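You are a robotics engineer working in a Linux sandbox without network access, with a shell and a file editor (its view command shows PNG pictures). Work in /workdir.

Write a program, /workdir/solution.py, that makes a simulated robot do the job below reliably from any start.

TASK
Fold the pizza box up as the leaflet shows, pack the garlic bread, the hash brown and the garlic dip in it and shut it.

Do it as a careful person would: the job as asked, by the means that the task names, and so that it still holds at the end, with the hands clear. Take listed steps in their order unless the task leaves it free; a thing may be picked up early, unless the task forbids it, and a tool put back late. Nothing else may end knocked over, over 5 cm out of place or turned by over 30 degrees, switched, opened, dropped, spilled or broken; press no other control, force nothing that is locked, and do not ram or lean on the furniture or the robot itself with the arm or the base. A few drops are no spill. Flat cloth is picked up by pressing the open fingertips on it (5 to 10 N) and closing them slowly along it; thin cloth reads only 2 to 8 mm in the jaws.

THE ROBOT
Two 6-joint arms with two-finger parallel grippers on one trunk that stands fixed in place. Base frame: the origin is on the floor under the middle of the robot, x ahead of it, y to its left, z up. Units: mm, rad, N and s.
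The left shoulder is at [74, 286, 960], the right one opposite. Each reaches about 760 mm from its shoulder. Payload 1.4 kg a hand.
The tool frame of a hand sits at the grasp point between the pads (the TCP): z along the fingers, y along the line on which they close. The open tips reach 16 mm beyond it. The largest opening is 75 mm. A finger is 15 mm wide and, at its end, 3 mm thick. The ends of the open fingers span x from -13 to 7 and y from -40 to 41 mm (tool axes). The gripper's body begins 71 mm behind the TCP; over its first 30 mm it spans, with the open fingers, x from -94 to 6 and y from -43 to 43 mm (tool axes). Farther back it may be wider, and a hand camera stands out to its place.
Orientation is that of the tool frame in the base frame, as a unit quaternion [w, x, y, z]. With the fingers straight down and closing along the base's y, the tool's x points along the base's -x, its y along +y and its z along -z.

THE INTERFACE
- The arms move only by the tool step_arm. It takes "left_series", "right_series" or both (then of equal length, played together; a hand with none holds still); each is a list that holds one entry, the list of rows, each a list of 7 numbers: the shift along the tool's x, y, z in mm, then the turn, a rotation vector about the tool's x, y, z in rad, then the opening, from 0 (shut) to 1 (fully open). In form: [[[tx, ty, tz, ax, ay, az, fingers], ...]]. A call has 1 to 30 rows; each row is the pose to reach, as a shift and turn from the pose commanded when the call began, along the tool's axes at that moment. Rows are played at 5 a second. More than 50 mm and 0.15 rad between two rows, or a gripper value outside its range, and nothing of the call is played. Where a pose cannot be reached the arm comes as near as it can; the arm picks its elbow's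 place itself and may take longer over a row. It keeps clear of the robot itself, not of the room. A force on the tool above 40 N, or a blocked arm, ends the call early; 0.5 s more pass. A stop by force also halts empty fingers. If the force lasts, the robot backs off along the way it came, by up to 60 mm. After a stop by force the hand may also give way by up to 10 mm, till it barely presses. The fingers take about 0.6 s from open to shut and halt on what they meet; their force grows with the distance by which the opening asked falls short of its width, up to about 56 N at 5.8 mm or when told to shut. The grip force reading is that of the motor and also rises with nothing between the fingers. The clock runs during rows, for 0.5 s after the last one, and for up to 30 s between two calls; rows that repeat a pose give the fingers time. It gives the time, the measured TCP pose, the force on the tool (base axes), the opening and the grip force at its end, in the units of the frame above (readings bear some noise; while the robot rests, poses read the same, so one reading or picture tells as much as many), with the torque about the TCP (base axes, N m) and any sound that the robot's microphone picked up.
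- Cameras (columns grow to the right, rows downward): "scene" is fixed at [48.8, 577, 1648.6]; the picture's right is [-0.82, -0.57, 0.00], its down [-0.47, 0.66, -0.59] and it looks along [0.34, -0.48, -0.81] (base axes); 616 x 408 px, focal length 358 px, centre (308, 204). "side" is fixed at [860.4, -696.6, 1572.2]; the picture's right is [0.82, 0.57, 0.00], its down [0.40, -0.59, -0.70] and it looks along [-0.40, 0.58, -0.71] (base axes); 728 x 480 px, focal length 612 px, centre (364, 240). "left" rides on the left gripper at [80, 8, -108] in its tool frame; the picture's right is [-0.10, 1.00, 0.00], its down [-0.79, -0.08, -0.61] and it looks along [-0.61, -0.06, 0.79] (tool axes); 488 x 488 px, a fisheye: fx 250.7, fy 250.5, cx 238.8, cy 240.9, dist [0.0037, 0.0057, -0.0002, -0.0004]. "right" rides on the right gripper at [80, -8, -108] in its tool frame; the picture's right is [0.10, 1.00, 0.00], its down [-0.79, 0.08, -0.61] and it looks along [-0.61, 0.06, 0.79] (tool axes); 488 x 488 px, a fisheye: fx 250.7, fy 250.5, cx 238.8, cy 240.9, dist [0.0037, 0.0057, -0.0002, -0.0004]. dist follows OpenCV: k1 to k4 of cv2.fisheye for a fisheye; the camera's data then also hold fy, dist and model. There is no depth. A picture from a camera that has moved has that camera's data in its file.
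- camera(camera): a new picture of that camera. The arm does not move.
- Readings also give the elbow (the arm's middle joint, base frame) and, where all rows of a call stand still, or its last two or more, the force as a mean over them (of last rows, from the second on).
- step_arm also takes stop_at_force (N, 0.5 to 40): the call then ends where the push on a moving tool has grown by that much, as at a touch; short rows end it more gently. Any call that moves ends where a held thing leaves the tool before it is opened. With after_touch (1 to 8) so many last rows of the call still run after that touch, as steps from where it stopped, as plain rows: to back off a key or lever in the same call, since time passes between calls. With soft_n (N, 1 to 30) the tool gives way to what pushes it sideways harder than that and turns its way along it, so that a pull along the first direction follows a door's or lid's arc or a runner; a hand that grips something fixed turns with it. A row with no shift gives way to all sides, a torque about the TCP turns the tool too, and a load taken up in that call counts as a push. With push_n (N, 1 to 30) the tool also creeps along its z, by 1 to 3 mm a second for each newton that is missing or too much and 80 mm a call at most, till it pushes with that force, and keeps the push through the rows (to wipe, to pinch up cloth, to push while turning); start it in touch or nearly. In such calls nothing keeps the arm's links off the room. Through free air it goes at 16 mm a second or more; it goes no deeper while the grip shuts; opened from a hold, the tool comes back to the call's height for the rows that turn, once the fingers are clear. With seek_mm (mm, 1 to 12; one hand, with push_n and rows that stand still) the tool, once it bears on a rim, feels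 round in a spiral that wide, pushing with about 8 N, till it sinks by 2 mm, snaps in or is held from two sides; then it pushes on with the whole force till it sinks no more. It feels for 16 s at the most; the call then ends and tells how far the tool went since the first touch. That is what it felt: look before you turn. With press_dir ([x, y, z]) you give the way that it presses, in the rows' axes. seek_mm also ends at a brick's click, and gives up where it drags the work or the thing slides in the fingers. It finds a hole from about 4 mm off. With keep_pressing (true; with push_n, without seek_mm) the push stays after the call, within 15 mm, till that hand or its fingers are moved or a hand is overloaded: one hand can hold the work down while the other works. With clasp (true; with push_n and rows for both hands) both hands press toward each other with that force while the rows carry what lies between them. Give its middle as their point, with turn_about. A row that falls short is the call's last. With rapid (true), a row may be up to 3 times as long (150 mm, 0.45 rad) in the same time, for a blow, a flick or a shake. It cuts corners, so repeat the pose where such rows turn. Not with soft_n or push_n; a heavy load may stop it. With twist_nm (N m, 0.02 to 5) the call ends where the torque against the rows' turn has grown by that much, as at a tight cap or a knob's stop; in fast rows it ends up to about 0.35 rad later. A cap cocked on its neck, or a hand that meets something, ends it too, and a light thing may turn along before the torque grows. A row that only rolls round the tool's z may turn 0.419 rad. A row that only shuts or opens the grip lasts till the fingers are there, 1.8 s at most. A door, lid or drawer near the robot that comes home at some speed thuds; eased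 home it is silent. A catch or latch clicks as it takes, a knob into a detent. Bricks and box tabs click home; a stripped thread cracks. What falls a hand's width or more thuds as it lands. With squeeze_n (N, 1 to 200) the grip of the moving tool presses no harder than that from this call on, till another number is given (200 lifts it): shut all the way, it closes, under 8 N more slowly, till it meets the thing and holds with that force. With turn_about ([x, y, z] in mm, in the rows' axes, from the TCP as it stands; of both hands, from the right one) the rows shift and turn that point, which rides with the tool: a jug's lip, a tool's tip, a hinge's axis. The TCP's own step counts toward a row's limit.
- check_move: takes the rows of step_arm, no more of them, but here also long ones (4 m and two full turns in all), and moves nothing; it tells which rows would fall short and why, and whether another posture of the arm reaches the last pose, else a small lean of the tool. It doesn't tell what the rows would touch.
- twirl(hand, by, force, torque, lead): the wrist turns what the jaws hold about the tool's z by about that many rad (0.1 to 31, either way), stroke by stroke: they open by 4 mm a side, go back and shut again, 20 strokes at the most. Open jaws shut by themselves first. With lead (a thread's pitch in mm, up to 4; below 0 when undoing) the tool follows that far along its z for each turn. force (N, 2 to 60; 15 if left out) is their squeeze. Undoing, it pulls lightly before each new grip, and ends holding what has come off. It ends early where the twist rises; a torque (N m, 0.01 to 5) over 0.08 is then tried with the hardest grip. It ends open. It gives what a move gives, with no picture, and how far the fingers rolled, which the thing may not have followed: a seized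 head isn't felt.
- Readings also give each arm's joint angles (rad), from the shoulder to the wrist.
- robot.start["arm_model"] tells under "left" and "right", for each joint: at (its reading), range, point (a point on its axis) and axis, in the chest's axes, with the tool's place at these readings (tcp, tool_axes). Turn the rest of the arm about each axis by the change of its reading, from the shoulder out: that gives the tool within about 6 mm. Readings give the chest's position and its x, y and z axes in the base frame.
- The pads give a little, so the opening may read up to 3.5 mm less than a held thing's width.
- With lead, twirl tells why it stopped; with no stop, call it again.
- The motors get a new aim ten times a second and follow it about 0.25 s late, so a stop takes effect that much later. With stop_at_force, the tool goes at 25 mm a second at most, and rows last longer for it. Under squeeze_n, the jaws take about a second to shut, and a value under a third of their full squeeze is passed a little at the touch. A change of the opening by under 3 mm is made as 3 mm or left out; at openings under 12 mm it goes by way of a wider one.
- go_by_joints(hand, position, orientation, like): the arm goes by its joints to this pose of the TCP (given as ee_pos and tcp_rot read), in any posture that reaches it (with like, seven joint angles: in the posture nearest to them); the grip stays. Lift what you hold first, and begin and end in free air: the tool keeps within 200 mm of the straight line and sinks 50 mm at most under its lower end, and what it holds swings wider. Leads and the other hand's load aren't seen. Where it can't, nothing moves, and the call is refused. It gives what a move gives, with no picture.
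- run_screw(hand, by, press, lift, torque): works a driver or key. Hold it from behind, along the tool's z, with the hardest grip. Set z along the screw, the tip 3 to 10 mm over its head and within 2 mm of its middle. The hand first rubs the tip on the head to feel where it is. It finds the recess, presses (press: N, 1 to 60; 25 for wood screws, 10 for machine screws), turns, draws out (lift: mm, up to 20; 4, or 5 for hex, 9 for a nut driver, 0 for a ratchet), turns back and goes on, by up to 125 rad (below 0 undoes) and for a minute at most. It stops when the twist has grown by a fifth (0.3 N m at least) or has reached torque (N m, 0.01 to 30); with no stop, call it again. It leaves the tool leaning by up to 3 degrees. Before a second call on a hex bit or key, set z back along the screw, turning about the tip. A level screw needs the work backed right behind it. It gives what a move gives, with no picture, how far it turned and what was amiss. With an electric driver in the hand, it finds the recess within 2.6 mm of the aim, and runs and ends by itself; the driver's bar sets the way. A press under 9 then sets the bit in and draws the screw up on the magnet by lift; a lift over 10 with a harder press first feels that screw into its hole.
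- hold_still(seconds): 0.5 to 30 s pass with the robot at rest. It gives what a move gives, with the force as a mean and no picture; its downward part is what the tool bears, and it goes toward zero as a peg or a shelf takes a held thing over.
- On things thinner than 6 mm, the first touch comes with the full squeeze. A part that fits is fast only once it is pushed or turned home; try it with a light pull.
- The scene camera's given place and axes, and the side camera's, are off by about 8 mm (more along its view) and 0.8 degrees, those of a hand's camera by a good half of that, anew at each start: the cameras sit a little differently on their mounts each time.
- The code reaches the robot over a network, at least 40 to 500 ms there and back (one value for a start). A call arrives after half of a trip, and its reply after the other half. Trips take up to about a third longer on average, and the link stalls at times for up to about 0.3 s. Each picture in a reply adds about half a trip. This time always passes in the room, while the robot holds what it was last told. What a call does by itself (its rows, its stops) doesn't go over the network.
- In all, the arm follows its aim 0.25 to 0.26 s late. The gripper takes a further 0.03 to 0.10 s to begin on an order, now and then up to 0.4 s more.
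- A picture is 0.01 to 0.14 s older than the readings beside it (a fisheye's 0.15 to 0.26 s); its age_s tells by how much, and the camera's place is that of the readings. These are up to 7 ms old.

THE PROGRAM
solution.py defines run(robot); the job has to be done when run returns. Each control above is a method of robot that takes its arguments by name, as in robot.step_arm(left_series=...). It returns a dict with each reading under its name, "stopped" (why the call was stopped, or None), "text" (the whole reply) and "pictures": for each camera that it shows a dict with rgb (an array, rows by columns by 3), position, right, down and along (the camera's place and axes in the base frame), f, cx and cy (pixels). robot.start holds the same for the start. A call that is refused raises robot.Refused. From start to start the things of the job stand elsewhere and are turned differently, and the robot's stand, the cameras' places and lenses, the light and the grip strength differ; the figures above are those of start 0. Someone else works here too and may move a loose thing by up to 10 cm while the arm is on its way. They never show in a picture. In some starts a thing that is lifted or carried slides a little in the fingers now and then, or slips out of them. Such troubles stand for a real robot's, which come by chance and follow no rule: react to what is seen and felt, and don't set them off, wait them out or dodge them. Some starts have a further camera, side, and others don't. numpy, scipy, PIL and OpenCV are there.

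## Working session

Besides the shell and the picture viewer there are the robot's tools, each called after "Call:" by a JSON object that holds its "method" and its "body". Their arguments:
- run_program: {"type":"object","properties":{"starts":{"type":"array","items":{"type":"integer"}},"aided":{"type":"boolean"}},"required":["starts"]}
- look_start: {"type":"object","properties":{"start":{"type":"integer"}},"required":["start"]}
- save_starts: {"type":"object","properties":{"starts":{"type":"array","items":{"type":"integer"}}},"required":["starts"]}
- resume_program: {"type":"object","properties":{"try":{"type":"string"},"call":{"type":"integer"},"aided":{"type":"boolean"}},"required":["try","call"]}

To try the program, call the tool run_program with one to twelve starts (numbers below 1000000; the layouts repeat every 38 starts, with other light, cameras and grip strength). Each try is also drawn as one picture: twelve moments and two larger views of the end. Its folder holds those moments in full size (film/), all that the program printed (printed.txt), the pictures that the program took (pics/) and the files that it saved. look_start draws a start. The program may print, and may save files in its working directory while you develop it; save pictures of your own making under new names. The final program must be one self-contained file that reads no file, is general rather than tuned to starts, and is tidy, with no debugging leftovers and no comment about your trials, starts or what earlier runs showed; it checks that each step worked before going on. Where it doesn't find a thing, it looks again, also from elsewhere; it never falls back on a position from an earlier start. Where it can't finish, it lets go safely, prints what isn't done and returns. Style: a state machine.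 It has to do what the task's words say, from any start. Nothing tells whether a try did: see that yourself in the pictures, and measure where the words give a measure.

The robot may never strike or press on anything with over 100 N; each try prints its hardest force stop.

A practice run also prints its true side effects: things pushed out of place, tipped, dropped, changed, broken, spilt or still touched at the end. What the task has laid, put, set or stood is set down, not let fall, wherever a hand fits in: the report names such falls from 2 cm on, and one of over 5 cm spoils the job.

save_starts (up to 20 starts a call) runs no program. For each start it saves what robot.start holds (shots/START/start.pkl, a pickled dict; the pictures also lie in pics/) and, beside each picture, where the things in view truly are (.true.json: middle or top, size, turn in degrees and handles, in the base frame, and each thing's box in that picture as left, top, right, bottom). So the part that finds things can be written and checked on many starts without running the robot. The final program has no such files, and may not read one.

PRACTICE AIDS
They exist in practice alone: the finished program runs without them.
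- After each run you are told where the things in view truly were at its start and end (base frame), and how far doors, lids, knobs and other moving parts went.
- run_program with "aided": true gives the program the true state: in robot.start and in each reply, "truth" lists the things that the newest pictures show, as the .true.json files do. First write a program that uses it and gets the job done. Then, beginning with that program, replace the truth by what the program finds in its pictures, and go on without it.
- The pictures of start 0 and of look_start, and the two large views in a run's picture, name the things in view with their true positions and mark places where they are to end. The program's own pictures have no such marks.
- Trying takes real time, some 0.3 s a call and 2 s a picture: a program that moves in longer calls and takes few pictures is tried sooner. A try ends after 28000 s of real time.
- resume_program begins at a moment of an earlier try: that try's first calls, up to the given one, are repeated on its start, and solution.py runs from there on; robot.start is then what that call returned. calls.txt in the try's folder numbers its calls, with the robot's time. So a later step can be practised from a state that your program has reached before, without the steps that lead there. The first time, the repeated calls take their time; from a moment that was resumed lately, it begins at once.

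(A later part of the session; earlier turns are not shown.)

```bash
cd /workdir && cat src/k_*.py
```

```text
# --------------------------------------------------------------------------
# The tray.  Flat card cannot be pinched off the table, so each side is begun at its front ear.
# --------------------------------------------------------------------------

class LiftEar(Step):
    """One fingertip stands on the side wall, the other takes the ear's free edge, and the hand rolls."""

    options, attempts = choices(flip=EITHER_WAY, lean={0: 0, 12: 6, 22: 9}), 8
    LENGTH, TOP = 162.7 - EAR_V, 42
    INSET = WIDEST - 6 - LENGTH

    def __init__(self, hands, end):
        super().__init__(hands)
        self.side, self.ear, self.sign = 'side' + end, 'front ear' + end, SIGNS[end]
        self.touching, self.spot = (self.ear, self.side, 'back ear' + end), (self.sign * 120, -EAR_V, 0)
        self.station = at(400 if end == '-' else 385, 330)

    def done(self):
        return self.angle(self.ear) > 11 or self.angle(self.side) > 22

    def stop(self, box, flip, lean, roll, between, lift=0, press=0, inset=INSET, **more):
        """Rolled round the standing fingertip, with `between` mm from pad to pad.  It leans toward the floor."""
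        tip = TIP + flip * between / 2 * Y + (0 if lean == 0 else 4 if flip * self.sign > 0 else -10) * X
        axes = turn(-X, roll) @ turn(Y, -self.sign * lean) @ tool_axes(-Z, -flip * X)
        return Stop(box @ at_tip([self.sign * 122.5, inset - EAR_V, CARD + lift], axes, tip),
                    push=-press * Z, tip=tip, **more)

    def moments(self, place, flip, lean):
        box = placed(place)
        return [self.moment(self.stop(box, flip, lean, roll, 72, lift).tool, 70, box, bears=apply(box, self.spot))
                for roll, lift in ((self.TOP + 2, 0), (20, 0), (-4, 0), (0, 60))]

    def act(self, flip, lean):
        hands, hand, span = self.hands, self.hand, self.INSET + self.LENGTH - 1
        self.approach(self.stop(self.belief.box(), flip, lean, 0, OPEN, 60).tool, OPEN)
        self.begin({self.ear: 18.0})
        stop = partial(self.stop, self.belief.box(), flip, lean)
        hands.trace(hand, [stop(-3.5, span + 7, 9), stop(-3.5, span + 7, 5), stop(-3.5, span + 7, 0, 2, rows=2),
                           stop(-3.5, span, 0, 2, opening=span * JAW, rows=2), stop(-3.5, span, 0, 15, rows=2),
                           stop(-3.5, span, 0, 15, opening=0, rows=3)], squeeze_n=8)
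        hands.expect_width(hand, 55, 74, 'ear')
        spans = ((roll, self.INSET * cosd(roll) + math.sqrt(self.LENGTH ** 2 - (self.INSET * sind(roll) + 2) ** 2))
                 for roll in (0, 4, 8, *np.linspace(14, self.TOP, 5), self.TOP))
        hands.trace(hand, [stop(roll, span, 0, 15) for roll, span in spans], squeeze_n=8, gripping=False)
        slipped = hands.width(hand) < 48
        hands.trace(hand, [stop(self.TOP, WIDEST, 3, opening=OPEN, rows=2),
                           stop(0.7 * self.TOP, WIDEST, 12, inset=self.INSET + 5),
                           *[stop(0, WIDEST, 55, inset=self.INSET + 10)] * 2], gripping=False)
        self.belief.expect_folds({self.side: self.angle(self.side) / 3}, 0.5)
        self.review(self.belief.place(), 4.0, [self.before])
        if slipped:
            self.belief.expect_folds({self.ear: min(self.angle(self.ear), 7.0)})


def slides(usual, *others):
    """Ways in which the box may slide while a crease is bent, to keep the hand within its reach."""
    return {usual: 0, **{other: 1 + np.linalg.norm(np.subtract(other, usual)) / 40 for other in others}}


class StartSide(Bend):
    """The raised ear is taken by its two edges, and lifts the side wall with it."""

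    opening, leaving, squeeze, widths = 66, 66, 45, (36, 47)

    def __init__(self, hands, end):
        super().__init__(hands)
        self.panel, self.ear, self.sign = 'side' + end, 'front ear' + end, SIGNS[end]
        self.touching, self.spot = (self.panel, self.ear, 'back ear' + end), (self.sign * 110, -60, 0)
        self.station = at(400, 330) if end == '-' else at(370, 310)
        slide = slides((-60, 0), (-30, 0), (0, 0)) if end == '-' else slides((10, 0), (40, 0), (70, 0))
        self.options = choices(flip=EITHER_WAY, top={64: 0, 60: 3, 56: 7, 52: 13}, slide=slide)

    def done(self):
        return self.angle(self.panel) > 22

    def course(self, place, flip, top, slide):
        grip = at_tip([self.sign * 126.5, -EAR_V - 33 * cosd(self.angle(self.ear)), 5.5], tool_axes(-Z, flip * Y))
        end = place if self.sign < 0 else place - at(min(40, place[0] - self.room.edge - 55))
        return grip, [self.scene(place, {}), self.scene(place + at(*slide), {self.panel: top}),
                      self.scene(end, {self.panel: KEEPS * top})]

    def pressure(self, box):
        """A blank that juts far over the table's edge would tip."""
        return np.interp(self.room.edge - apply(box, [self.sign * SIDE_U, FRONT_V, 0])[0], [30, 80], [5, 2])

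    def take(self, entry, first):
        self.hands.trace(self.hand, [Stop(backed(entry, 15)), Stop(entry, rows=2), Stop(entry, 0)],
                         squeeze_n=self.squeeze)

    def leave(self, tool):
        return leave(tool, self.leaving, 20)[:3] + [Stop(raised(backed(tool, 40), 30))] * 2

    def outcome(self, keys):
        return {self.panel: 0.54 * keys[1].folds[self.panel]}

    def recover(self):
        super().recover()
        self.belief.expect_folds({self.ear: min(self.angle(self.ear), 8.0)})


class FoldSide(Bend):
    """The slanting side wall is pinched by its faces.  The far one must stand by itself; the near one is held later."""

    opening, leaving, hover, lift = 56, 56, 55, 4

    def __init__(self, hands, end):
        super().__init__(hands)
        self.panel, self.sign = 'side' + end, SIGNS[end]
        self.ears = 'front ear' + end, 'back ear' + end
        self.touching = self.panel, *self.ears, 'front ear-', 'front ear+', 'side-', 'side+'
        self.spot = self.sign * 80, -40, 0
        ahead = {32: 0, 36: 1, 40: 2, 44: 4, 48: 7}
        if end == '+':
            self.station, self.setting, self.enough = at(335, 300), 12, 83
            self.options = choices(flip=EITHER_WAY, ahead=ahead, top={153: 0, 150: 4},
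                                   slide=slides((80, 30), (110, 30), (50, 30), (50, 0)))
        else:
            self.station, self.setting, self.enough = at(415, 300), 6, 72
            self.options = choices(flip=EITHER_WAY, ahead=ahead, top={136: 0, 132: 3},
                                   slide=slides((-55, 0), (-85, 0), (-25, 0)))

    def done(self):
        return self.angle(self.panel) > self.enough

    def course(self, place, flip, ahead, top, slide):
        now, far = self.angle(self.panel), place + at(*slide)
        end = far - at(0, slide[1]) if self.sign > 0 else place + at(-25, -45, -4)
        return (pinch((self.sign * (SIDE_U + 35), -70), (-self.sign, 0), flip),
                [self.scene(place, {self.panel: min(now + ahead, max(now, 80))}), self.scene(far, {self.panel: top}),
                 self.scene(end, {self.panel: 100 if self.sign > 0 else 80})])

    def entry(self, place, grip, first):
        """The hand stands steeper than the wall, with its outer fingertip just over the table."""
        steep, now = first.folds[self.panel], self.angle(self.panel)
        if now > 55:
            return super().entry(place, grip, first)
        tool = backed(self.tool(first, grip), -35)
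        outward = tool[:3, 1] * np.sign(self.sign * tool[:3, 1] @ placed(place)[:3, 0])
        far = WALL * sind(steep - now) + CARD / 2 + 6
        height = max(10, ((far + 2) * cosd(steep) + 2) / sind(steep))
        return pose(outward * (far - finger_offset(self.opening))) @ backed(tool, height)

    def take(self, entry, first):
        trace = partial(self.hands.trace, self.hand, gripping=False)
        trace([Stop(backed(entry, 15)), Stop(entry, rows=2), Stop(entry, 30, rows=2), Stop(entry, 0)], squeeze_n=14)
        trace([Stop(first, rows=3), Stop(first, rows=2)], squeeze_n=25)
        trace([Stop(first, rows=3)], squeeze_n=200)

    def outcome(self, keys):
        top = keys[1].folds[self.panel]
        ears = {ear: -21.0 if top > 140 else min(self.angle(ear), 8.0) for ear in self.ears}
        return {self.panel: 0.585 * top, **ears}


class FoldEar(Bend):
    """An ear of an upright side is pinched from above and turned in, while the side is pressed on the table."""

    press = 8

    def __init__(self, hands, name):
        super().__init__(hands)
        self.panel, self.side, self.sign = name, 'side' + name[-1], SIGNS[name[-1]]
        self.way = -1 if name.startswith('front') else 1
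        self.touching, self.spot = (name, self.side), (self.sign * 70, self.way * 90, 0)
        self.station = at(390, 255, -4)
        top, self.setting, self.enough = (150, 8, 77) if self.way < 0 else (140, 4, 70)
        self.options = choices(flip=EITHER_WAY, top={top: 0, top - 6: 4})

    def done(self):
        return self.angle(self.panel) > self.enough

    def bearing(self, box):
        return apply(box, [self.sign * SIDE_U, -self.way * 10, 0])

    def course(self, place, flip, top):
        side = np.clip(self.angle(self.side), 84, 92)
        steps = (side, max(self.angle(self.panel), 8)), (88, top), (side, KEEPS * top)
        return (pinch((self.sign * 128, self.way * (EAR_V + 45)), (-self.sign, 0), flip),
                [self.scene(place, {self.side: wall, self.panel: ear}) for wall, ear in steps])

    def outcome(self, keys):
        return {self.panel: 0.578 * keys[1].folds[self.panel]}


class RaiseFront(Bend):
    """The left hand lifts the blank by its near side, so that the right can pinch the front wall's faces."""

    hand, panel, station, touching, spot = 'right', 'front', at(385, 245, -8), FRONT_PARTS, (0, -130, 0)
    opening, hover, press, setting = 66, 80, 2, 2.5
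    options = choices(flip=EITHER_WAY, wall_flip=EITHER_WAY, u={-45: 0, -65: 2})
    WALL_GRIP = 45, 22

    def done(self):
        return self.angle('front') > 32 or self.angle('top') > 35

    @staticmethod
    def lifted(place, degrees):
        return place_of(placed(place) @ about([WING_EDGE_U, 0, 0], turn(Y, degrees)))

    def course(self, place, flip, wall_flip, u):
        steps = (self.lifted(place, 17), 18), (place, 42), (place, 84), (place, KEEPS * 84)
        return pinch((u, FRONT_V - 38), (0, 1), flip), [self.scene(where, {'front': angle}) for where, angle in steps]

    def entry(self, place, grip, first):
        return pose(-12 * self.box(first)[:3, 2]) @ self.tool(first, grip)

    def leave(self, tool):
        return leave(tool, self.leaving, 90)

    def moments(self, place, **option):
        grip = wall_grip(84, *self.WALL_GRIP, option['wall_flip'])
        return super().moments(place, **option) + [
            self.moment(backed(box @ grip, back), 36, box, hand='left', touching=('side-',))
            for box in (placed(place), placed(self.lifted(place, 17))) for back in (0, 60)]

    def grasp(self, **option):
        hands = self.hands
        hands.park('right')
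        wall = take_wall(self, *self.WALL_GRIP, option['wall_flip'])
        for near in (False, True):
            place = self.belief.place()
            grip, keys = self.course(place, **option)
            entry, tool = self.entry(place, grip, keys[0]), self.tool(keys[0], grip)
            if not near:
                hands.travel('right', raised(backed(entry, self.hover), 40), self.opening)
                hands.look('right')
        hands.trace('left', [Stop(placed(self.lifted(place, degrees)) @ wall) for degrees in (3, 6, 9, 12, 15, 17, 17)])
        hands.trace('right', [Stop(backed(entry, self.hover)), Stop(backed(entry, 6), pace=20), Stop(backed(entry, 6))])
        hands.trace('right', [Stop(blend(entry, tool, 0.5), 45), Stop(tool, 22), Stop(tool, 12), Stop(tool, 0)],
                    squeeze_n=200)
        if not ONE_CARD[0] < hands.width('right') < ONE_CARD[1]:
            hands.let_go('right')
            hands.trace('left', [Stop(placed(place) @ wall, rows=5)])
            raise Failed('the right hand has missed the front wall')
        held = self.box(keys[0]) @ wall
        hands.trace('left', leave(held)[1:3] + [Stop(pose([0, 80, 40]) @ backed(held, 60))])
        return grip, keys

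    def outcome(self, keys):
        return {'front': 42.0}


class CreaseRim(Bend):
    """Bends the first crease of the narrow wall top; the fingertips end just short of it."""

    hand, panel, station, touching, spot = 'right', 'top', at(385, 245, -8), FRONT_PARTS, (0, -130, 0)
    opening, leaving, hover, press = 30, 30, 62, 2
    DEPTH, TOP = 0.5, 100
    options = choices(flip=EITHER_WAY, u={-45: 0, -65: 2},
                      slide=slides((-25, -65, -6), (0, -65, -6), (-25, -100, -6), (0, -100, -14), (0, -30, -6)))

    def done(self):
        return self.angle('top') > 38

    def course(self, place, flip, u, slide):
        front, far = self.angle('front'), place + at(*slide)
        return (pinch((u, TOP_V + self.DEPTH), (0, 1), flip),
                [self.scene(place, {}), self.scene(mix(place, far, 0.75), {'front': 14, 'top': 72}),
                 self.scene(far, {'front': 14, 'top': self.TOP}),
                 self.scene(far, {'front': (front + 14) / 2, 'top': 55})])

    def outcome(self, keys):
        return {'front': 22.0, 'top': 53.0, 'inner': self.angle('inner')}


class RollFront(Step):
    """The left hand holds the near side upright.  One finger of the right raises the front wall and rolls the
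    inner wall over the ears; then the jaws squeeze all three, and stroke the tabs down into their slots."""

    hand, station, touching, spot = 'right', at(362, 185, -14), FRONT_PARTS, (0, -100, 0)
    options = choices(flip={-1: 0, 1: 3}, wall_flip={-1: 0, 1: 3}, v={55: 0, 72: 1})
    #        the hand's lean, the inner wall's fold, how far down it the finger is, the opening, the force
    ROLLING = [(40, 0, 33, 53, 4), (34, 8, 33, 48, 8), (28, 17, 33, 44, 11), (22, 27, 33, 39, 11),
               (16, 37, 33, 35, 10), (10, 47, 33, 30, 9), (5, 57, 33, 25, 8), (0, 65, 33, 20, 7), (0, 65, 33, 20, 7)]
    TRAY = {'front': 89.5, 'top': 81.0, 'inner': 99.0,
            'side-': 89.5, 'side+': 89.5, 'front ear-': 90.0, 'front ear+': 90.0}

    def done(self):
        return self.angle('front') > 82 and self.angle('inner') > 75

    @staticmethod
    def finger(box, flip, front, top, lean, inner, along, opening, force):
        """The upper fingertip on the outside of the inner wall."""
        wall = box @ panel_pose('inner', {'front': front, 'top': top, 'inner': inner})
        axes = box[:3, :3] @ tool_axes([0, sind(lean), -cosd(lean)], flip * X)
        tip = TIP - flip * finger_offset(opening) * Y
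        return Stop(at_tip(apply(wall, [-15, INNER_V - along, 0]), axes, tip), opening, force * wall[:3, 2], tip)

    def stops(self, box, flip):
        finger = partial(self.finger, box, flip)
        front, top, inner = (self.angle(name) for name in ('front', 'top', 'inner'))
        rolling = [finger(90, 90, lean, max(fold, min(inner, 15)), *more) for lean, fold, *more in self.ROLLING]
        if inner < 30:
            rising = [finger(mix(front, 90, k), mix(top, 88, k * k), 50 - 10 * k, inner, 28 + 5 * k, 58 - 5 * k, 4 * k)
                      for k in np.linspace(0, 1, 9)]
        else:        # the inner wall has been bent before, so the lower finger raises the front wall
            rising = [Stop(pose(k * box[:3, :3] @ [0, -42, 14]) @ rolling[0].tool, 58) for k in np.linspace(1, 0, 6)]
        return rising, rolling, finger(90, 90, 0, 90, 31, 9.4, 0).tool

    def moments(self, place, flip, wall_flip, v):
        box, bears = placed(place), apply(placed(place), [-SIDE_U, v, 0])
        rising, rolling, shut = self.stops(box, flip)
        tools = backed(rising[0].tool, 40), rising[0].tool, rising[-1].tool, rolling[-1].tool, raised(shut, 60)
        holds = [backed(box @ wall_grip(angle, v, 24, wall_flip), back) for angle, back in ((84, 0), (84, 60), (91, 0))]
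        return ([self.moment(tool, 40, box) for tool in tools] + [self.moment(shut, 10, box)] +
                [self.moment(tool, 30, box, None, bears, 'left', ('side-',)) for tool in holds])

    def flatten(self, shut):
        """Squeezes till the tabs have scraped over the floor, each time lower down for a longer lever."""
        hands = self.hands
        for k in range(12):
            tool = raised(shut, -min(3 * k, 9))
            hands.trace('right', [Stop(tool, min(hands.width('right') + 5, 22), rows=2), Stop(tool, 0, rows=6)],
                        gripping=False, squeeze_n=200)
            if hands.width('right') < 9.8:
                return tool
        raise Failed('the inner wall does not go down')

    def act(self, flip, wall_flip, v):
        hands = self.hands
        hands.park('right')
        take_wall(self, v, 24, wall_flip)
        holding = self.belief.box() @ wall_grip(91, v, 24, wall_flip)
        hands.trace('left', [Stop(holding, rows=3), Stop(holding, push=-8 * Z, rows=3)])
        self.begin(self.TRAY)
        self.belief.expect_folds({'side-': 91.0}, 2.0)
        self.approach(backed(self.stops(self.belief.box(), flip)[0][0].tool, 40), 58)
        rising, rolling, shut = self.stops(self.belief.box(), flip)
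        trace, clicks = partial(hands.trace, 'right', gripping=False), hands.clicks
        trace([Stop(rising[0].tool, pace=25), *rising[1:], rolling[0]], squeeze_n=200)
        trace(rolling[1:])
        for squeeze in (9, 13, 13, 16):
            tool = self.flatten(shut)
            trace([Stop(tool, rows=2), Stop(raised(shut, -10), push=-1.6 * squeeze * Z, pace=4)], squeeze_n=squeeze)
            if hands.clicks > clicks:
                break
        hands.expect_width('right', *ROLLED, 'rolled front wall')
        eased = raised(hands.tool('right'), 1)
        trace([Stop(eased, rows=2), Stop(eased), Stop(eased, 24, rows=3),
               Stop(raised(shut, 25)), Stop(raised(shut, 60))])
        hands.trace('left', leave(holding, distance=70))
        self.review(self.belief.place(), 1.5, [{'front': 51.0, 'top': 53.0, 'inner': 60.0}])


class PressRim(Step):
    """Presses the rim level with the open fingertips, which sinks the tabs home."""

    station, touching, spot = at(370, 185, -15), FRONT_PARTS, (0, -100, 0)
    options = choices(flip=EITHER_WAY, tilt={8: 0, 3: 2})

    def done(self):
        return self.angle('top') > 86

    @staticmethod
    def tool(box, flip, tilt):
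        return box @ at_tip(RIM + Y, tool_axes([0, -sind(tilt), -cosd(tilt)], flip * Y), TIP - 4 * X)

    def moments(self, place, **option):
        box = placed(place)
        tool = self.tool(box, **option)
        return [self.moment(raised(tool, lift), OPEN, box, bears=apply(box, RIM)) for lift in (0, 60)]

    def act(self, **option):
        self.approach(raised(self.tool(self.belief.box(), **option), 60), OPEN)
        self.begin({'top': 92.0, 'inner': 88.0})
        tool = self.tool(self.belief.box(), **option)
        self.hands.trace('left', [Stop(raised(tool, 6), pace=20), Stop(tool, push=-5 * Z, rows=2)])
        for push in (26, 33, 40, 47, 54):
            self.hands.trace('left', [Stop(tool, push=-push * Z, rows=4)])
            if self.hands.load('left')[2] > 23:
                break
        self.hands.wait(3)
        self.hands.trace('left', [Stop(tool, rows=2), Stop(raised(tool, 60)), Stop(raised(tool, 60))])
        self.review(self.belief.place(), 1.5)
```

```bash
cd /workdir && cat src/i_*.py src/j_*.py
```

```text
# --------------------------------------------------------------------------
# Looking at the box, and finding ways for the hands
# --------------------------------------------------------------------------

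AMPLE, LEAST = 10.0, 2.0        # margins: mm of room, or hundredths of a rad from a joint's limit
PARKED = {'left': pose([250, 480, 1000], tool_axes(-Z, -X)), 'right': pose([250, -400, 1000], tool_axes(-Z, -X))}
OTHER = {'left': 'right', 'right': 'left'}
VIEWS = (140, 0, 15, 0), (120, 65, 15, 15), (120, -65, 15, -15), (100, 0, 40, 0)        # height, roll, tilt, lean

# A moment of a planned move.  The hand may be at the panels `touching`, and it presses the point `bears` on the table.
Moment = namedtuple('Moment', 'hand tool width box folds touching bears held')


class Hands(Body):
    """The robot with its eyes open."""

    def __init__(self, robot):
        super().__init__(robot)
        self.room = Room()
        self.grip = None        # the left tool in the box's frame, while it holds the box up
        self.mounts = {hand: inverse(read_pose(robot.start, hand)) @ Picture(robot.start['pictures'][hand]).eye
                       for hand in HANDS}
        self.mounted = set()        # the hands whose camera has been measured against the fingers
        self.fixed = [camera for camera in ('scene', 'side') if camera in robot.start['pictures']]

    def fit_mount(self, picture):
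        result = fit_mount(picture, self.mounts[picture.camera])
        if result is not None and picture.camera not in self.mounted:
            self.belief.reset(picture.camera, *result)
            self.mounted.add(picture.camera)

    def arm(self, hand):
        return arm_hulls(self.chains[hand], self.tool(hand), self.width(hand))

    def picture(self, camera):
        """A new picture, with the robot's own parts masked.  Pictures lag, so the arms rest first."""
        if not self.at_rest:
            self.wait(0.6)
        data = self.robot.camera(camera=camera)['pictures'][camera]
        picture = Picture(data, camera, self.angles(camera) if camera in HANDS else None)
        into = inverse(self.belief.camera(picture))
        hulls = [apply(into, hull) for hand in HANDS if hand != camera for hull in self.arm(hand)]
        picture.hide([hull for hull in hulls if (hull[:, 2] > 0).all()])
        if camera in HANDS:
            into = inverse(remounted(self.mounts[camera], self.belief.part(camera)))
            picture.hide([apply(into, hull) for hull in hand_hulls(self.width(camera))[:6]])
        return picture

    def view(self, picture):
        return picture, self.belief.camera(picture)

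    def recognise(self, picture, guesses=()):
        """Fits the box to a picture, from the believed folds and from each guess.  Tells whether it was seen."""
        belief = self.belief
        belief.loosen('box', at(3, 3, 1))
        starts = [{**belief.folds, **guess} for guess in ({}, *guesses)]
        fit = max((belief.fit(picture, folds) for folds in starts), key=lambda fit: fit.score)
        if fit.share < 0.55 and self.grip is None:
            place = find_box(self.view(picture), belief.folds, belief.place(), (130, 130, 36))[0]
            fits = [belief.supposing(place).fit(picture, folds) for folds in starts]
            fit = max(fit, *fits, key=lambda fit: fit.score)
        if fit.share < 0.42 or fit.count < 35:
            return False
        belief.accept(fit)
        return True

    def look(self, camera, guesses=()):
        return self.recognise(self.picture(camera), guesses)

    def viewpoint(self, hand, point, height, roll, tilt, lean):
        """A pose above the point or, if the arm has no room there, nearer to it; or None."""
        out = unit((point - self.chains[hand].points[0]) * [1, 1, 0])
        axes = tool_axes(turn(np.cross(out, Z), tilt) @ turn(out, lean) @ -Z, turn(Z, roll) @ -out)
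        for back, up in itertools.product((0, -50, 50, 100, 150, 200), (0, 60)):
            tool = at_tip(point + (height + up) * Z - back * out, axes)
            moment = Moment(hand, tool, OPEN, self.belief.box(), self.belief.folds, (), None, True)
            if self.margin([moment], AMPLE - 1) >= AMPLE:
                return tool
        return None

    def tour(self, hand, point, views=VIEWS):
        """Takes the hand from viewpoint to viewpoint, and gives a picture from each."""
        for view in views:
            tool = self.viewpoint(hand, point, *view)
            if tool is not None:
                self.travel(hand, tool)
                yield self.picture(hand)

    def inspect(self, hand, spot=(0, 0, 0), guesses=()):
        """Looks for the box from above this spot of it until it is seen, and then from afar."""
        for _ in range(2):
            point = apply(self.belief.box(), spot)
            if any(self.recognise(picture, guesses) for picture in self.tour(hand, point)):
                return
            if self.grip is not None:
                break
            self.park(*HANDS)
            view = self.view(self.picture('scene'))
            self.belief.expect_box(find_box(view, self.belief.folds, self.belief.place(), (200, 250, 60))[0], 15)
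        raise Failed('the box is not to be seen')

    def margins(self, moments, cloud):
        for moment in moments:
            yield 100 * self.belief.slack(moment.hand, moment.tool)
            if moment.bears is not None:
                yield moment.bears[0] - self.room.edge - 6
            for barred in self.barred[moment.hand]:
                yield AMPLE * (max(np.array(gap(moment.tool, barred)) / [45, 0.35]) - 0.8)
        for hand, tool, width, box, folds, touching, _, held in moments:
            yield clearance(self.chains[hand], tool, width, np.vstack([cloud, box_cloud(box, folds, touching)]))
            if gap(box, self.belief.box())[0] > 15:
                yield self.room.box_margin(box, folds, held)

    def margin(self, moments, floor, cloud=None):
        """The least margin that hands, joints and box have at these moments; below `floor`, only roughly."""
        least = AMPLE
        for value in self.margins(moments, self.room.cloud if cloud is None else cloud):
            least = min(least, value)
            if least <= floor:
                break
        return least

    def travel(self, hand, goal, opening=OPEN):
        """Swings the empty hand to a pose, over or round whatever is in the way."""
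        chain, start, width = self.chains[hand], self.tool(hand), self.width(hand)
        cloud = np.vstack([self.room.cloud, box_cloud(self.belief.box(), self.belief.folds),
                           filled(self.arm(OTHER[hand]))])
        at_ends = min(clearance(chain, start, width, cloud), clearance(chain, goal, opening, cloud))

        def free(a, b, wide, needed):
            leg = chain.sweep(a, b)
            return all(clearance(chain, leg(share), wide, cloud) > needed for share in shares(12)[::-1])

        def exits(tool, top, wide, needed):
            outward = unit((tool[:3, 3] - chain.points[0]) * [1, 1, 0])
            vias = [pose(out * outward + max(0, top - tool[2, 3]) * Z) @ backed(tool, back)
                    for out, back in ((0, 0), (0, 50), (50, 0), (-50, 0), (100, 0), (-50, 50), (-100, 0))]
            return [via for via in vias if self.belief.slack(hand, via) > 0.05 and free(tool, via, wide, needed)]

        def ways():
            for needed in (min(at_ends - 2, 14), min(at_ends - 2, 5)):
                if free(start, goal, max(width, opening), needed):
                    yield []
                for top in np.arange(min(start[2, 3], goal[2, 3]) + 30, 1160, 35):
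                    ends = exits(start, top, width, needed), exits(goal, top, opening, needed)
                    for out, into in itertools.product(*ends):
                        if free(out, into, max(width, opening), needed):
                            yield [Stop(out, swing=True), Stop(into, opening, swing=True)]

        way = next(ways(), None)
        if way is None:
            raise Failed(f'the {hand} hand has no free way')
        self.trace(hand, way + [Stop(goal, opening, swing=True), Stop(goal)], gripping=False, squeeze_n=200)

    def park(self, *hands):
        for hand in hands:
            if gap(self.tool(hand), PARKED[hand])[0] > 40 and not (hand == 'left' and self.grip is not None):
                self.travel(hand, PARKED[hand])

    def let_go(self, hand):
        """Eases a hand that is down at the work, opens it, and draws it back along its fingers."""
        tool = raised(self.tool(hand), 1)
        if gap(tool, PARKED[hand])[0] < 40:
            return
        ways = [raised(backed(tool, back), up) for back, up in ((60, 0), (40, 30), (15, 50), (0, 0))]
        away = next((way for way in ways if self.belief.slack(hand, way) > 0.02), tool)
        self.trace(hand, [Stop(tool, rows=2), Stop(tool), Stop(tool, min(OPEN, self.width(hand) + 30), rows=3),
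                          Stop(away, pace=25), Stop(away)], gripping=False, squeeze_n=200)


# --------------------------------------------------------------------------
# Steps in general, and moving the box
# --------------------------------------------------------------------------

class Moved(Failed):
    """A thing is no longer where the plan had it."""


SHIFTS = [(math.hypot(x / 30, y / 40, yaw / 9), at(x, y, yaw))
          for x in range(-80, 101, 20) for y in range(-90, 121, 30) for yaw in range(-24, 25, 8)]
FRONT_PARTS = ('front', 'top', 'inner', 'front ear-', 'front ear+')
ONE_CARD, ROLLED = (1.0, 5.0), (6.0, 12.0)        # what the jaws read on a wall, and on the finished front wall
RIM = np.array([0, -102.0, 52.0])        # the middle of the finished front wall's top


def choices(**ranges):
    """All combinations of the values, which are given as {value: cost}, each with its summed cost."""
    return [(sum(costs[value] for costs, value in zip(ranges.values(), values)), dict(zip(ranges, values)))
            for values in itertools.product(*ranges.values())]


EITHER_WAY = {1: 0, -1: 0}        # the side on which the hand has its camera


class Step:
    """A state of the job.

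    It can be done in several ways, its `options`.  `moments` tells how one would go with the box at some
    place, so that a way with room is picked, if need be with the box near its `station`; `act` goes that way.
    """

    hand, station, touching, attempts = 'left', None, (), 5
    options = choices()
    spot = (0, 0, 0)        # where on the box the step's work shows

    def __init__(self, hands):
        self.hands, self.belief, self.room = hands, hands.belief, hands.room
        self.before, self.after = {}, {}

    def angle(self, name):
        return self.belief.folds[name]

    def folds(self, changes):
        return {**self.belief.folds, **changes}

    def moment(self, tool, width, box, folds=None, bears=None, hand=None, touching=None):
        return Moment(hand or self.hand, tool, width, box, folds or self.belief.folds,
                      self.touching if touching is None else touching, bears, self.hands.grip is not None)

    def obstacles(self):
        return self.room.cloud

    def suits(self, place):
        """Whether the step makes sense at all with the box at this place."""
        return True

    def mover(self, place):
        if self.hands.grip is not None:
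            return Carry(self.hands, place)
        return (Slide if self.angle('inner') > 75 and self.angle('front') > 82 else Drag)(self.hands, place)

    def choose(self, moving=None):
        """The best option for its cost, and the place that it needs the box at, if that is worth `moving` it."""
        here, cloud = self.belief.place(), self.obstacles()
        places = [(0, None)] + [(moving + cost, self.station + shift) for cost, shift in (SHIFTS if moving else [])]
        pairs = [(far + cost, k, option) for k, (far, _) in enumerate(places) for cost, option in self.options]
        best, choice, reachable = -np.inf, None, {0: self.suits(here)}
        for cost, k, option in sorted(pairs, key=lambda pair: pair[0]):
            if AMPLE - cost <= best:
                break
            place, floor = places[k][1], max(LEAST if moving else 0, best + cost)
            if reachable.get(k, True):
                margin = self.hands.margin(self.moments(place if k else here, **option), floor, cloud)
                if margin > floor and k not in reachable:
                    reachable[k] = self.mover(place).choose() is not None
                if margin > floor and reachable[k]:
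                    best, choice = margin - cost, (option, place)
        return choice

    def prepare(self):
        for moving in (4, 8, 16, None) if self.station is not None else (None,):
            choice = self.choose(moving)
            if choice is None:
                raise Failed('there is no room for the hands')
            option, place = choice
            if place is None:
                return option
            self.mover(place).run()

    def run(self):
        self.before, self.after = {}, {}
        option = self.prepare()
        self.hands.park(OTHER[self.hand])
        self.act(**option)

    def approach(self, tool, opening, hand=None):
        """Brings a hand near, and from there takes a last look at the box."""
        hand, planned = hand or self.hand, self.belief.box()
        self.hands.travel(hand, tool, opening)
        if not (self.hands.look(hand) or self.hands.look('scene')):
            raise Failed('the box is not seen where it was')
        if (np.array(gap(planned, self.belief.box())) > [15, 0.09]).any():
            raise Moved('the box has moved')

    def begin(self, outcome):
        """From here on the folds may be anywhere between what they were and this outcome."""
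        self.before, self.after = {name: self.angle(name) for name in outcome}, outcome

    def review(self, place, doubt=6.0, guesses=(), camera=None):
        """Looks how the step has left the box: at this place with the folds it aimed at, or as in the guesses."""
        self.belief.expect_box(place)
        self.belief.expect_folds(self.after, doubt)
        if not self.hands.look(camera or self.hand, guesses):
            self.hands.inspect(self.hand, self.spot, guesses)

    def recover(self):
        """After a failure: frees the hands, and sees what has become of the box."""
        free = HANDS[::-1] if self.hands.grip is None else ['right']
        for hand in free:
            self.hands.let_go(hand)
        self.hands.park(OTHER[free[-1]])
        self.belief.expect_box(self.belief.place() * (1 if self.hands.grip is not None else at(1, 1, 1)))
        for name in self.after:
            a, b = self.before[name], self.after[name]
            self.belief.expect_folds({name: (a + b) / 2}, max(6.0, abs(a - b) / 6))
        self.hands.inspect(free[-1], self.spot, [self.before, self.after] if self.after else [])


class Drag(Step):
    """Slides the box over the table under the open fingertips, which press on its floor."""

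    BULGES = {0: 0, -30: 1, -60: 2}
    options = choices(spot={(0, 0, CARD): 0, (-40, 20, CARD): 1, (-55, 55, CARD): 2},
                      spin={0: 0, -35: 1, 35: 1}, tilt={0: 0, 20: 2}, bulge=BULGES)

    def __init__(self, hands, goal):
        super().__init__(hands)
        self.goal = goal
        if np.linalg.norm((goal - self.belief.place())[:2]) < 25:        # the box turns along only while it slides
            self.options = [(cost + 3 * (option['bulge'] == 0), option) for cost, option in self.options]

    def way(self, place, bulge):
        """The box's poses on a way that bulges toward the robot."""
        return [placed(mix(place, self.goal, k) + at(bulge * min(1, 5 * k, 4 - 4 * k))) for k in np.linspace(0, 1, 6)]

    def course(self, place, spot, spin, tilt, bulge):
        return at_tip(spot, turn(Z, spin) @ turn(Y, -tilt) @ tool_axes(-Z, -X)), self.way(place, bulge)

    def moments(self, place, **option):
        grip, boxes = self.course(place, **option)
        return ([self.moment(box @ grip, OPEN, box, bears=apply(box, option['spot'])) for box in boxes] +
                [self.moment(raised(box @ grip, 80), OPEN, box) for box in boxes[::5]])

    def act(self, **option):
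        grip, boxes = self.course(self.belief.place(), **option)
        self.approach(raised(boxes[0] @ grip, 70), OPEN)
        grip, boxes = self.course(self.belief.place(), **option)
        start, end = boxes[0] @ grip, boxes[-1] @ grip
        ways = [(b @ grip - a @ grip)[:3, 3] for a, b in zip(boxes, boxes[1:])]
        slide = [Stop(box @ grip, push=-10 * Z + 3.5 * way / max(np.linalg.norm(way), 2), pace=20)
                 for box, way in zip(boxes[1:], ways)]
        self.hands.trace(self.hand, [Stop(raised(start, 8), pace=30), Stop(start, push=-10 * Z, rows=2), *slide,
                                     *slide[-1:] * 2, Stop(end, push=-8 * Z), Stop(raised(end, 80), rows=2),
                                     Stop(raised(end, 80))])
        self.review(self.goal)


class Slide(Drag):
    """Slides the finished tray over the table by its front wall."""

    touching = FRONT_PARTS
    options = choices(u={0: 0, 50: 1, -50: 1}, flip=EITHER_WAY, lean={0: 0, 20: 1}, bulge=Drag.BULGES)

    def course(self, place, u, flip, lean, bulge):
        axes = tool_axes([flip * sind(lean), 0, -cosd(lean)], -flip * X)
        return at_tip([u, RIM[1] - 1, RIM[2] - 22], axes), self.way(place, bulge)

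    def moments(self, place, **option):
        grip, boxes = self.course(place, **option)
        return ([self.moment(box @ grip, ROLLED[1], box) for box in boxes] +
                [self.moment(backed(box @ grip, back), 36, box) for box in boxes[::5] for back in (0, 66)])

    def act(self, **option):
        hands = self.hands
        self.approach(backed(self.belief.box() @ self.course(self.belief.place(), **option)[0], 60), 36)
        grip, boxes = self.course(self.belief.place(), **option)
        start, end = boxes[0] @ grip, boxes[-1] @ grip
        hands.trace(self.hand, [Stop(start, pace=25), Stop(start), Stop(start, 0)], squeeze_n=25)
        hands.expect_width(self.hand, *ROLLED, 'front wall')
        slide = [Stop(raised(box @ grip, 3), pace=20) for box in boxes[1:]]
        hands.trace(self.hand, [*slide, Stop(end), *leave(end, 36, 66)])
        self.review(self.goal)


def pinch(spot, inward, flip):
    """The tool on a flat panel: a fingertip on each face at `spot`, pointing `inward`."""
    inward = unit([*inward, 0])
    return at_tip([*spot, CARD / 2], tool_axes(inward, flip * np.cross(Z, inward)))


def wall_grip(angle, v, depth, flip):
    """The tool, in the box's frame, pinching the near side wall `depth` mm from its crease."""
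    return panel_pose('side-', {'side-': angle}) @ pinch((-SIDE_U - depth, v), (1, 0), flip)


def take_wall(step, v, depth, flip):
    """The left hand pinches the near side wall.  Gives its grip."""
    grip = wall_grip(np.clip(step.angle('side-'), 84, 90), v, depth, flip)
    step.approach(backed(step.belief.box() @ grip, 80 - depth), 36, 'left')
    tool = step.belief.box() @ grip
    step.hands.trace('left', [Stop(tool, pace=25), Stop(tool), Stop(tool, 0)], squeeze_n=200)
    step.hands.expect_width('left', *ONE_CARD, 'side wall')
    return grip


def leave(tool, opening=36, distance=60):
    return [Stop(tool), Stop(tool, opening), Stop(backed(tool, distance)), Stop(backed(tool, distance))]


class TakeBox(Step):
    """The left hand takes the tray by its near side."""

    station, touching = at(380, 170, -15), ('side-',)
    GRIP = 20, 14, -1

    def done(self):
        return self.hands.grip is not None

    def moments(self, place):
        box = placed(place)
        tool = box @ wall_grip(90, *self.GRIP)
        return [self.moment(tool, 36, box), self.moment(backed(tool, 66), 36, box)]

    def act(self):
        self.hands.grip = take_wall(self, *self.GRIP)


class Carry(Step):
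    """Swings the held box round on its front edge.  Half way, where the lid points away, it is `near` the robot."""

    touching = tuple(PANELS)
    options = choices(near={x: abs(x - 330) / 40 for x in range(290, 471, 20)}, aside={0: 0, 60: 2, 120: 4, -60: 3})

    def __init__(self, hands, goal):
        super().__init__(hands)
        self.goal = goal

    def course(self, start, near, aside):
        count = max(4, math.ceil(abs(self.goal[2] - start[2]) / 12))
        places = [mix(start, self.goal, share) for share in shares(count)]
        for k, place in enumerate(places[:-1]):
            away = max(0, -sind(place[2])) * min(1, (k + 1) / 3, (count - k - 1) / 3)
            place[:2] += away * np.array([near - place[0], aside])
            place[3] = min(20, start[3] + 7 * (k + 1), self.goal[3] + 7 * (count - k - 1))
        return [placed(place) for place in places]

    def moments(self, place, **option):
        return [self.moment(box @ self.hands.grip, CARD, box, bears=apply(box, [0, FRONT_V, 0]))
                for box in self.course(place, **option)[::-1]]

    def act(self, **option):
        hands = self.hands
        stops = [Stop(box @ hands.grip) for box in self.course(self.belief.place(), **option)]
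        try:
            hands.trace('left', stops + [Stop(stops[-1].tool, push=-Z, rows=3)])
        finally:
            self.belief.expect_box(place_of(hands.tool('left') @ inverse(hands.grip)))
            if not ONE_CARD[0] < hands.width('left') < ONE_CARD[1]:
                hands.grip = None
        if hands.grip is None:
            raise Failed('the box has slipped from the left hand')


class PutBox(Step):
    """Swings the box back, sets it down and lets go."""

    station, touching = at(365, 145, -15), ('side-',)

    def done(self):
        return self.hands.grip is None

    def moments(self, place):
        box = placed(place * at(1, 1, 1))
        return [self.moment(backed(box @ self.hands.grip, 66), 36, box)._replace(held=False)]

    def suits(self, place):
        return abs(place[3]) < 5 and place[2] > -60

    def act(self):
        place = self.belief.place() * at(1, 1, 1)
        self.hands.trace('left', leave(placed(place) @ self.hands.grip, distance=66))
        self.hands.grip = None
        self.review(place)


# --------------------------------------------------------------------------
# Bending creases
# --------------------------------------------------------------------------

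KEEPS = 0.59        # the share of a bend that stays when it has been held for some seconds
Scene = namedtuple('Scene', 'place folds')


def scenes_through(keys, degrees):
    """Scenes after the first key and through the others, in which no fold changes by more than so many degrees."""
    for a, b in zip(keys, keys[1:]):
        for share in shares(max(abs(b.folds[name] - a.folds[name]) for name in a.folds) / degrees):
            folds = {name: mix(a.folds[name], b.folds[name], share) for name in a.folds}
            yield Scene(mix(a.place, b.place, share), folds)


class Bend(Step):
    """Pinches a panel, bends a crease well past its place, holds it till it has set, and eases it back.

    `course` gives the grip on the flat `panel` and the scenes passed, of which the last but one is the farthest.
    """

    lying = 'floor'        # the panel that stays on the table
    opening, leaving, hover, squeeze, widths, setting = 40, 36, 60, 200, ONE_CARD, 5
    press, lift = 0, 0        # meanwhile the box is pressed on the table (N), or eased off it to slide (mm)

    def scene(self, place, changes):
        return Scene(place, self.folds(changes))

    def box(self, scene):
        return placed(scene.place) @ inverse(panel_pose(self.lying, scene.folds))

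    def tool(self, scene, grip):
        return self.box(scene) @ panel_pose(self.panel, scene.folds) @ grip

    def bearing(self, box):
        return None

    def pressure(self, box):
        return self.press

    def stop(self, scene, grip):
        tool, bears = self.tool(scene, grip), self.bearing(self.box(scene))
        return Stop(raised(tool, self.lift), push=-self.pressure(self.box(scene)) * Z,
                    tip=TIP if bears is None else apply(inverse(tool), bears))

    def entry(self, place, grip, first):
        """The open hand round the panel as it stands, turned as in the first scene."""
        tip = apply(placed(place) @ panel_pose(self.panel, self.belief.folds) @ grip, TIP)
        return at_tip(tip, self.tool(first, grip)[:3, :3])

    def take(self, entry, first):
        self.hands.trace(self.hand, [Stop(entry, pace=25), Stop(entry), Stop(first, self.widths[1] + 15, rows=2),
                                     Stop(first, 0, rows=2)], squeeze_n=self.squeeze)

    def leave(self, tool):
        return leave(tool, self.leaving, self.hover)

    def moments(self, place, **option):
        grip, keys = self.course(place, **option)
        entry, box, last = self.entry(place, grip, keys[0]), placed(place), keys[-1]
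        moments = [self.moment(tool, self.opening, box) for tool in (entry, backed(entry, self.hover))]
        for scene in [keys[0], *scenes_through(keys, 25)][::-1]:
            box = self.box(scene)
            moments.append(self.moment(self.tool(scene, grip), self.widths[1], box, scene.folds, self.bearing(box)))
        away = self.leave(self.tool(last, grip))[-1].tool
        return moments + [self.moment(away, self.leaving, self.box(last), last.folds)]

    def grasp(self, **option):
        for near in (False, True):
            grip, keys = self.course(self.belief.place(), **option)
            entry = self.entry(self.belief.place(), grip, keys[0])
            if not near:
                self.approach(backed(entry, self.hover), self.opening)
        self.take(entry, self.tool(keys[0], grip))
        return grip, keys

    def act(self, **option):
        hands, hand = self.hands, self.hand
        grip, keys = self.grasp(**option)
        hands.expect_width(hand, *self.widths, self.panel)
        self.begin(self.outcome(keys))
        up = [self.stop(scene, grip) for scene in scenes_through(keys[:-1], 7)]
        hands.trace(hand, up + up[-1:] * 2)
        hands.wait(self.setting)
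        self.belief.expect_box(keys[-2].place)
        hands.expect_width(hand, *self.widths, self.panel)
        down = [self.stop(scene, grip) for scene in scenes_through(keys[-2:], 7)]
        hands.trace(hand, down + self.leave(self.tool(keys[-1], grip)))
        self.review(keys[-1].place)
```

```bash
cd /workdir && cat src/f_*.py src/g_*.py
```

```text
# --------------------------------------------------------------------------
# Moving the arms
# --------------------------------------------------------------------------

class Failed(Exception):
    """A step did not work."""


def at_tip(point, axes, tip=TIP):
    """The tool pose with these axes whose fingertip is at the point."""
    return pose(np.asarray(point, float) - axes @ tip, axes)


class Stop:
    """A true tool pose on a hand's way.

    The joints are soft, so the command leads by as much as makes the point `tip` exert the force `push`.
    The way there takes `rows` rows or more, of `pace` mm at most; it is straight, or a `swing` of the joints.
    """

    def __init__(self, tool, opening=None, push=(0, 0, 0), tip=TIP, rows=1, pace=46, swing=False):
        self.tool, self.opening, self.push, self.tip = tool, opening, np.asarray(push, float), tip
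        self.rows, self.pace, self.swing = rows, pace, swing


def read_pose(reply, hand):
    w, x, y, z = reply[hand + '_tcp_rot']
    return pose(reply[hand + '_ee_pos'], Rotation.from_quat([x, y, z, w]).as_matrix())


class Body:
    """The robot, moved in true places by way of the belief."""

    def __init__(self, robot):
        self.robot, self.reply = robot, robot.start
        start = robot.start
        self.chains = {hand: Chain(start['arm_model'][hand], np.array(start['chest position'])) for hand in HANDS}
        self.belief = Belief(self.chains)
        self.commands = {hand: read_pose(start, hand) for hand in HANDS}
        self.openings = {hand: start[hand + '_gripper_width'] for hand in HANDS}
        self.barred = {hand: [] for hand in HANDS}        # poses that an arm has refused to reach
        self.clicks, self.at_rest = 0, True

    def angles(self, hand):
        return np.array(self.reply[hand + '_joint angles'])[JOINTS]

    def width(self, hand):
        return self.reply[hand + '_gripper_width']

    def load(self, hand):
        return np.r_[self.reply[hand + '_force'], self.reply[hand + '_moment']]

    def tool(self, hand):
        return self.belief.truly(hand, self.angles(hand), self.load(hand)) @ read_pose(self.reply, hand)

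    def note(self, reply):
        self.reply = reply
        self.clicks += reply['text'].count('click')

    def wait(self, seconds):
        self.note(self.robot.hold_still(seconds=seconds))
        self.at_rest = True

    def play(self, hand, commands, openings, gripping=True, **options):
        """Sends commanded poses, one a row.  Unless `gripping`, it is no fault if the jaws lose touch."""
        self.at_rest = False
        while commands:
            steps = [inverse(self.commands[hand]) @ command for command in commands[:30]]
            rows = [[*step[:3, 3].tolist(), *rotation_vector(step[:3, :3]).tolist(), float(np.clip(width / OPEN, 0, 1))]
                    for step, width in zip(steps, openings)]
            self.note(self.robot.step_arm(**{hand + '_series': [rows]}, **options))
            short = [line for line in self.reply['text'].split('\n') if 'out of reach' in line]
            trouble = self.reply['stopped'] or ''.join(short)
            row = re.search(r'row (\d+)', trouble)
            done = int(row.group(1)) if row else len(rows)
            reached, self.openings[hand] = commands[done - 1], openings[done - 1]
            self.commands[hand] = read_pose(self.reply, hand) if trouble else reached
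            commands, openings = commands[done:], openings[done:]
            if short:
                self.barred[hand].append(reached)
            if trouble and (gripping or 'held thing left' not in trouble):
                raise Failed(f'the {hand} arm stopped: {trouble}')
            if trouble:
                commands = [blend(self.commands[hand], reached, share) for share in shares(3)] + commands
                openings = [self.openings[hand]] * 3 + openings

    def trace(self, hand, stops, **options):
        """Goes from one Stop to the next."""
        chain, commands, openings = self.chains[hand], [self.commands[hand]], [self.openings[hand]]
        for stop in stops:
            load = np.r_[stop.push, np.cross(stop.tool[:3, :3] @ stop.tip, stop.push) / 1000]
            start, goal = commands[-1], self.belief.order(hand, stop.tool, load)
            way = chain.sweep(start, goal) if stop.swing else lambda share: blend(start, goal, share)
            fine = [way(share) for share in np.linspace(0, 1, 7)]
            longest = (np.array([gap(a, b) for a, b in zip(fine, fine[1:])]) / [stop.pace, 0.135]).max()
            count = max(stop.rows, math.ceil(6 * longest))
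            commands += [way(share) for share in shares(count)]
            openings += [openings[-1] if stop.opening is None else stop.opening] * count
        self.play(hand, commands[1:], openings[1:], **options)

    def expect_width(self, hand, low, high, what):
        if not low < self.width(hand) < high:
            raise Failed(f'the {hand} hand does not hold the {what} (opening {self.width(hand):.0f} mm)')


# --------------------------------------------------------------------------
# Room for the hands and the box.  Whatever stands above the table is a cloud of points.
# --------------------------------------------------------------------------

def post(x, y, radius, low, high):
    return np.array([(x + radius * cosd(a), y + radius * sind(a), z)
                     for a in range(0, 360, 30) for z in np.arange(low, high + 1, 20)])


SHELF_FRONT, SHELF_END, SHELF_LOW, SHELF_HIGH = 174, 425, 790, 862        # the beam that carries the arms
SHELF_LENGTH = np.linspace(-SHELF_END, SHELF_END, 71)
TRUNK = np.vstack([lattice([SHELF_FRONT], SHELF_LENGTH, np.linspace(SHELF_LOW, SHELF_HIGH, 3)),
                   lattice(np.arange(60, SHELF_FRONT, 20), SHELF_LENGTH[::2], [SHELF_HIGH]),
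                   post(60, 300, 74, 860, 1000), post(60, -300, 74, 860, 1000), post(-40, 0, 45, 860, 1400)])

LEAFLET_FACE = turn(Y, 30)
LEAFLET = lattice([0], np.linspace(-225, 225, 24), np.linspace(0, 310, 17)) @ LEAFLET_FACE.T - 12 * X
BOARD_TOP = TABLE + 10
BOARD = lattice(np.linspace(-150, 150, 16), np.linspace(-112, 112, 12), [BOARD_TOP - TABLE + 3])

Food = namedtuple('Food', 'length width height squareness hues saturation slot')
FOODS = {'garlic bread': Food(104, 49, 21, 2.6, (70, 92), 0.36, (42, 5)),
         'hash brown': Food(76, 48, 18, 4.5, (48, 71), 0.56, (-42, 47)),
         'garlic dip': Food(53, 53, 28, 2.0, (115, 175), 0.07, (-42, -40))}


def food_outline(food, grown=0.0):
    round_ = np.array([(cosd(a), sind(a)) for a in range(0, 360, 12)])
    half = np.array([food.length, food.width]) / 2 + grown
    return np.c_[half * round_ / np.linalg.norm(round_, food.squareness, axis=1, keepdims=True), np.zeros(len(round_))]


def food_cloud(food, where):
    rings = ((0, food.height / 3), (0, food.height), (-12, food.height))
    return apply(where, np.vstack([food_outline(food, grown) + height * Z for grown, height in rings]))


def panel_points(panel, spacing):
    ring = np.vstack([np.linspace(a, b, 1 + math.ceil(np.linalg.norm(b - a) / 6))[:-1]
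                      for a, b in zip(panel.hull, np.roll(panel.hull, -1, 0))])
    low, high = panel.hull.min(0), panel.hull.max(0)
    inner = lattice(np.arange(low[0], high[0], spacing), np.arange(low[1], high[1], spacing), [0])[:, :2]
    inner = inner[(inner @ panel.normals.T < panel.offsets - 2).all(1)]
    return np.c_[np.vstack([ring, inner]), np.full(len(ring) + len(inner), CARD / 2)]


PANEL_POINTS = {name: panel_points(panel, 16) for name, panel in PANELS.items()}


def box_cloud(box, folds, without=()):
    return np.vstack([box[:3, 3]] + [apply(box @ panel_pose(name, folds), points)
                                     for name, points in PANEL_POINTS.items() if name not in without])


class Room:
    """What stands round the box: the table's edge, the leaflet, the board, and the food on it."""

    def __init__(self):
        self.edge, self.leaflet, self.board, self.foods = SHELF_FRONT, None, None, {}
        self.packed = {}        # the food in the box, with its pose in the box's frame
        self.update()

    def note_food(self, name, where=None, box=None):
        """Notes where a food is, or forgets it."""
        self.foods.pop(name, None)
        self.packed.pop(name, None)
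        if where is not None and (np.abs((inverse(box) @ where)[:2, 3]) < 85).all():
            self.packed[name] = inverse(box) @ where
        elif where is not None:
            self.foods[name] = where
        self.update()

    def update(self):
        things = (self.leaflet, LEAFLET), (self.board, BOARD)
        self.fixed = np.vstack([TRUNK] + [apply(where, cloud) for where, cloud in things if where is not None])
        self.cloud = np.vstack([self.fixed] + [food_cloud(FOODS[name], where) for name, where in self.foods.items()])
        self.tree = cKDTree(self.cloud)

    def box_margin(self, box, folds, held):
        """How far the box stays from all else and, unless it is held, from toppling off the table."""
        cloud = box_cloud(box, folds)
        distance = self.tree.query(cloud[::2], distance_upper_bound=40)[0].min()
        free = max(distance - 14, 0.3 * distance)
        return free if held else min(free, cloud[:, 0].mean() - self.edge - 40)


FINGER_PLANES = [ConvexHull(hull).equations for hull in hand_hulls(0)[2:4]]
BODY_PLANES = [ConvexHull(hull).equations for hull in hand_hulls(0)[4:]]
BODY_CORNERS = np.vstack(hand_hulls(0)[4:])
WRIST_BLOCKS = np.array([[(-34, -34, -32), (96, 34, 52)], [(-42, -44, 30), (42, 44, 112)]], float)


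def wrist_pose(chain, tool):
    _, _, neck, wrist = chain.shape(tool[None])[1][0]
    side, up = unit(np.cross(Z, wrist - chain.points[0])), unit(neck - wrist)
    return pose(wrist, np.column_stack([np.cross(side, up), side, up]))


def arm_hulls(chain, tool, width):
    """Convex pieces of a whole arm, in the base frame."""
    _, elbow, neck, _ = chain.shape(tool[None])[1][0]
    ball = 38 * np.vstack([np.eye(3), -np.eye(3)])
    return ([apply(tool, hull) for hull in hand_hulls(width)]
            + [apply(wrist_pose(chain, tool), lattice(*block.T)) for block in WRIST_BLOCKS]
            + [np.vstack([elbow + ball, neck + ball])])


def filled(hulls):
    """Points all through convex pieces."""
    return np.vstack([mix(a, b, share) for hull in hulls for a, b in itertools.combinations(hull, 2)
                      for share in (0, 0.33, 0.67, 1)])


def clearance(chain, tool, width, cloud):
    """How far (mm, up to 40) a hand and its wrist stay from the cloud, and all but the fingers from the table."""
    wrist = wrist_pose(chain, tool)
    cloud = cloud[cloud[:, 2] > TABLE + CARD]
    points = apply(inverse(wrist), cloud)
    room = min(40.0, apply(tool, BODY_CORNERS)[:, 2].min() - TABLE - CARD, wrist[2, 3] - TABLE - 45,
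               *(np.maximum(low - points, points - high).max(1).min() for low, high in WRIST_BLOCKS))
    points = apply(inverse(tool), cloud)
    points = points[(np.abs(points - [0, 0, -75]) < [140, 105, 132]).all(1)]
    if len(points):
        folded = np.c_[points[:, 0], np.abs(points[:, 1]) - finger_offset(width), points[:, 2]]
        for planes, spots in [(p, folded) for p in FINGER_PLANES] + [(p, points) for p in BODY_PLANES]:
            room = min(room, (spots @ planes[:, :3].T + planes[:, 3]).max(1).min())
    return room
```

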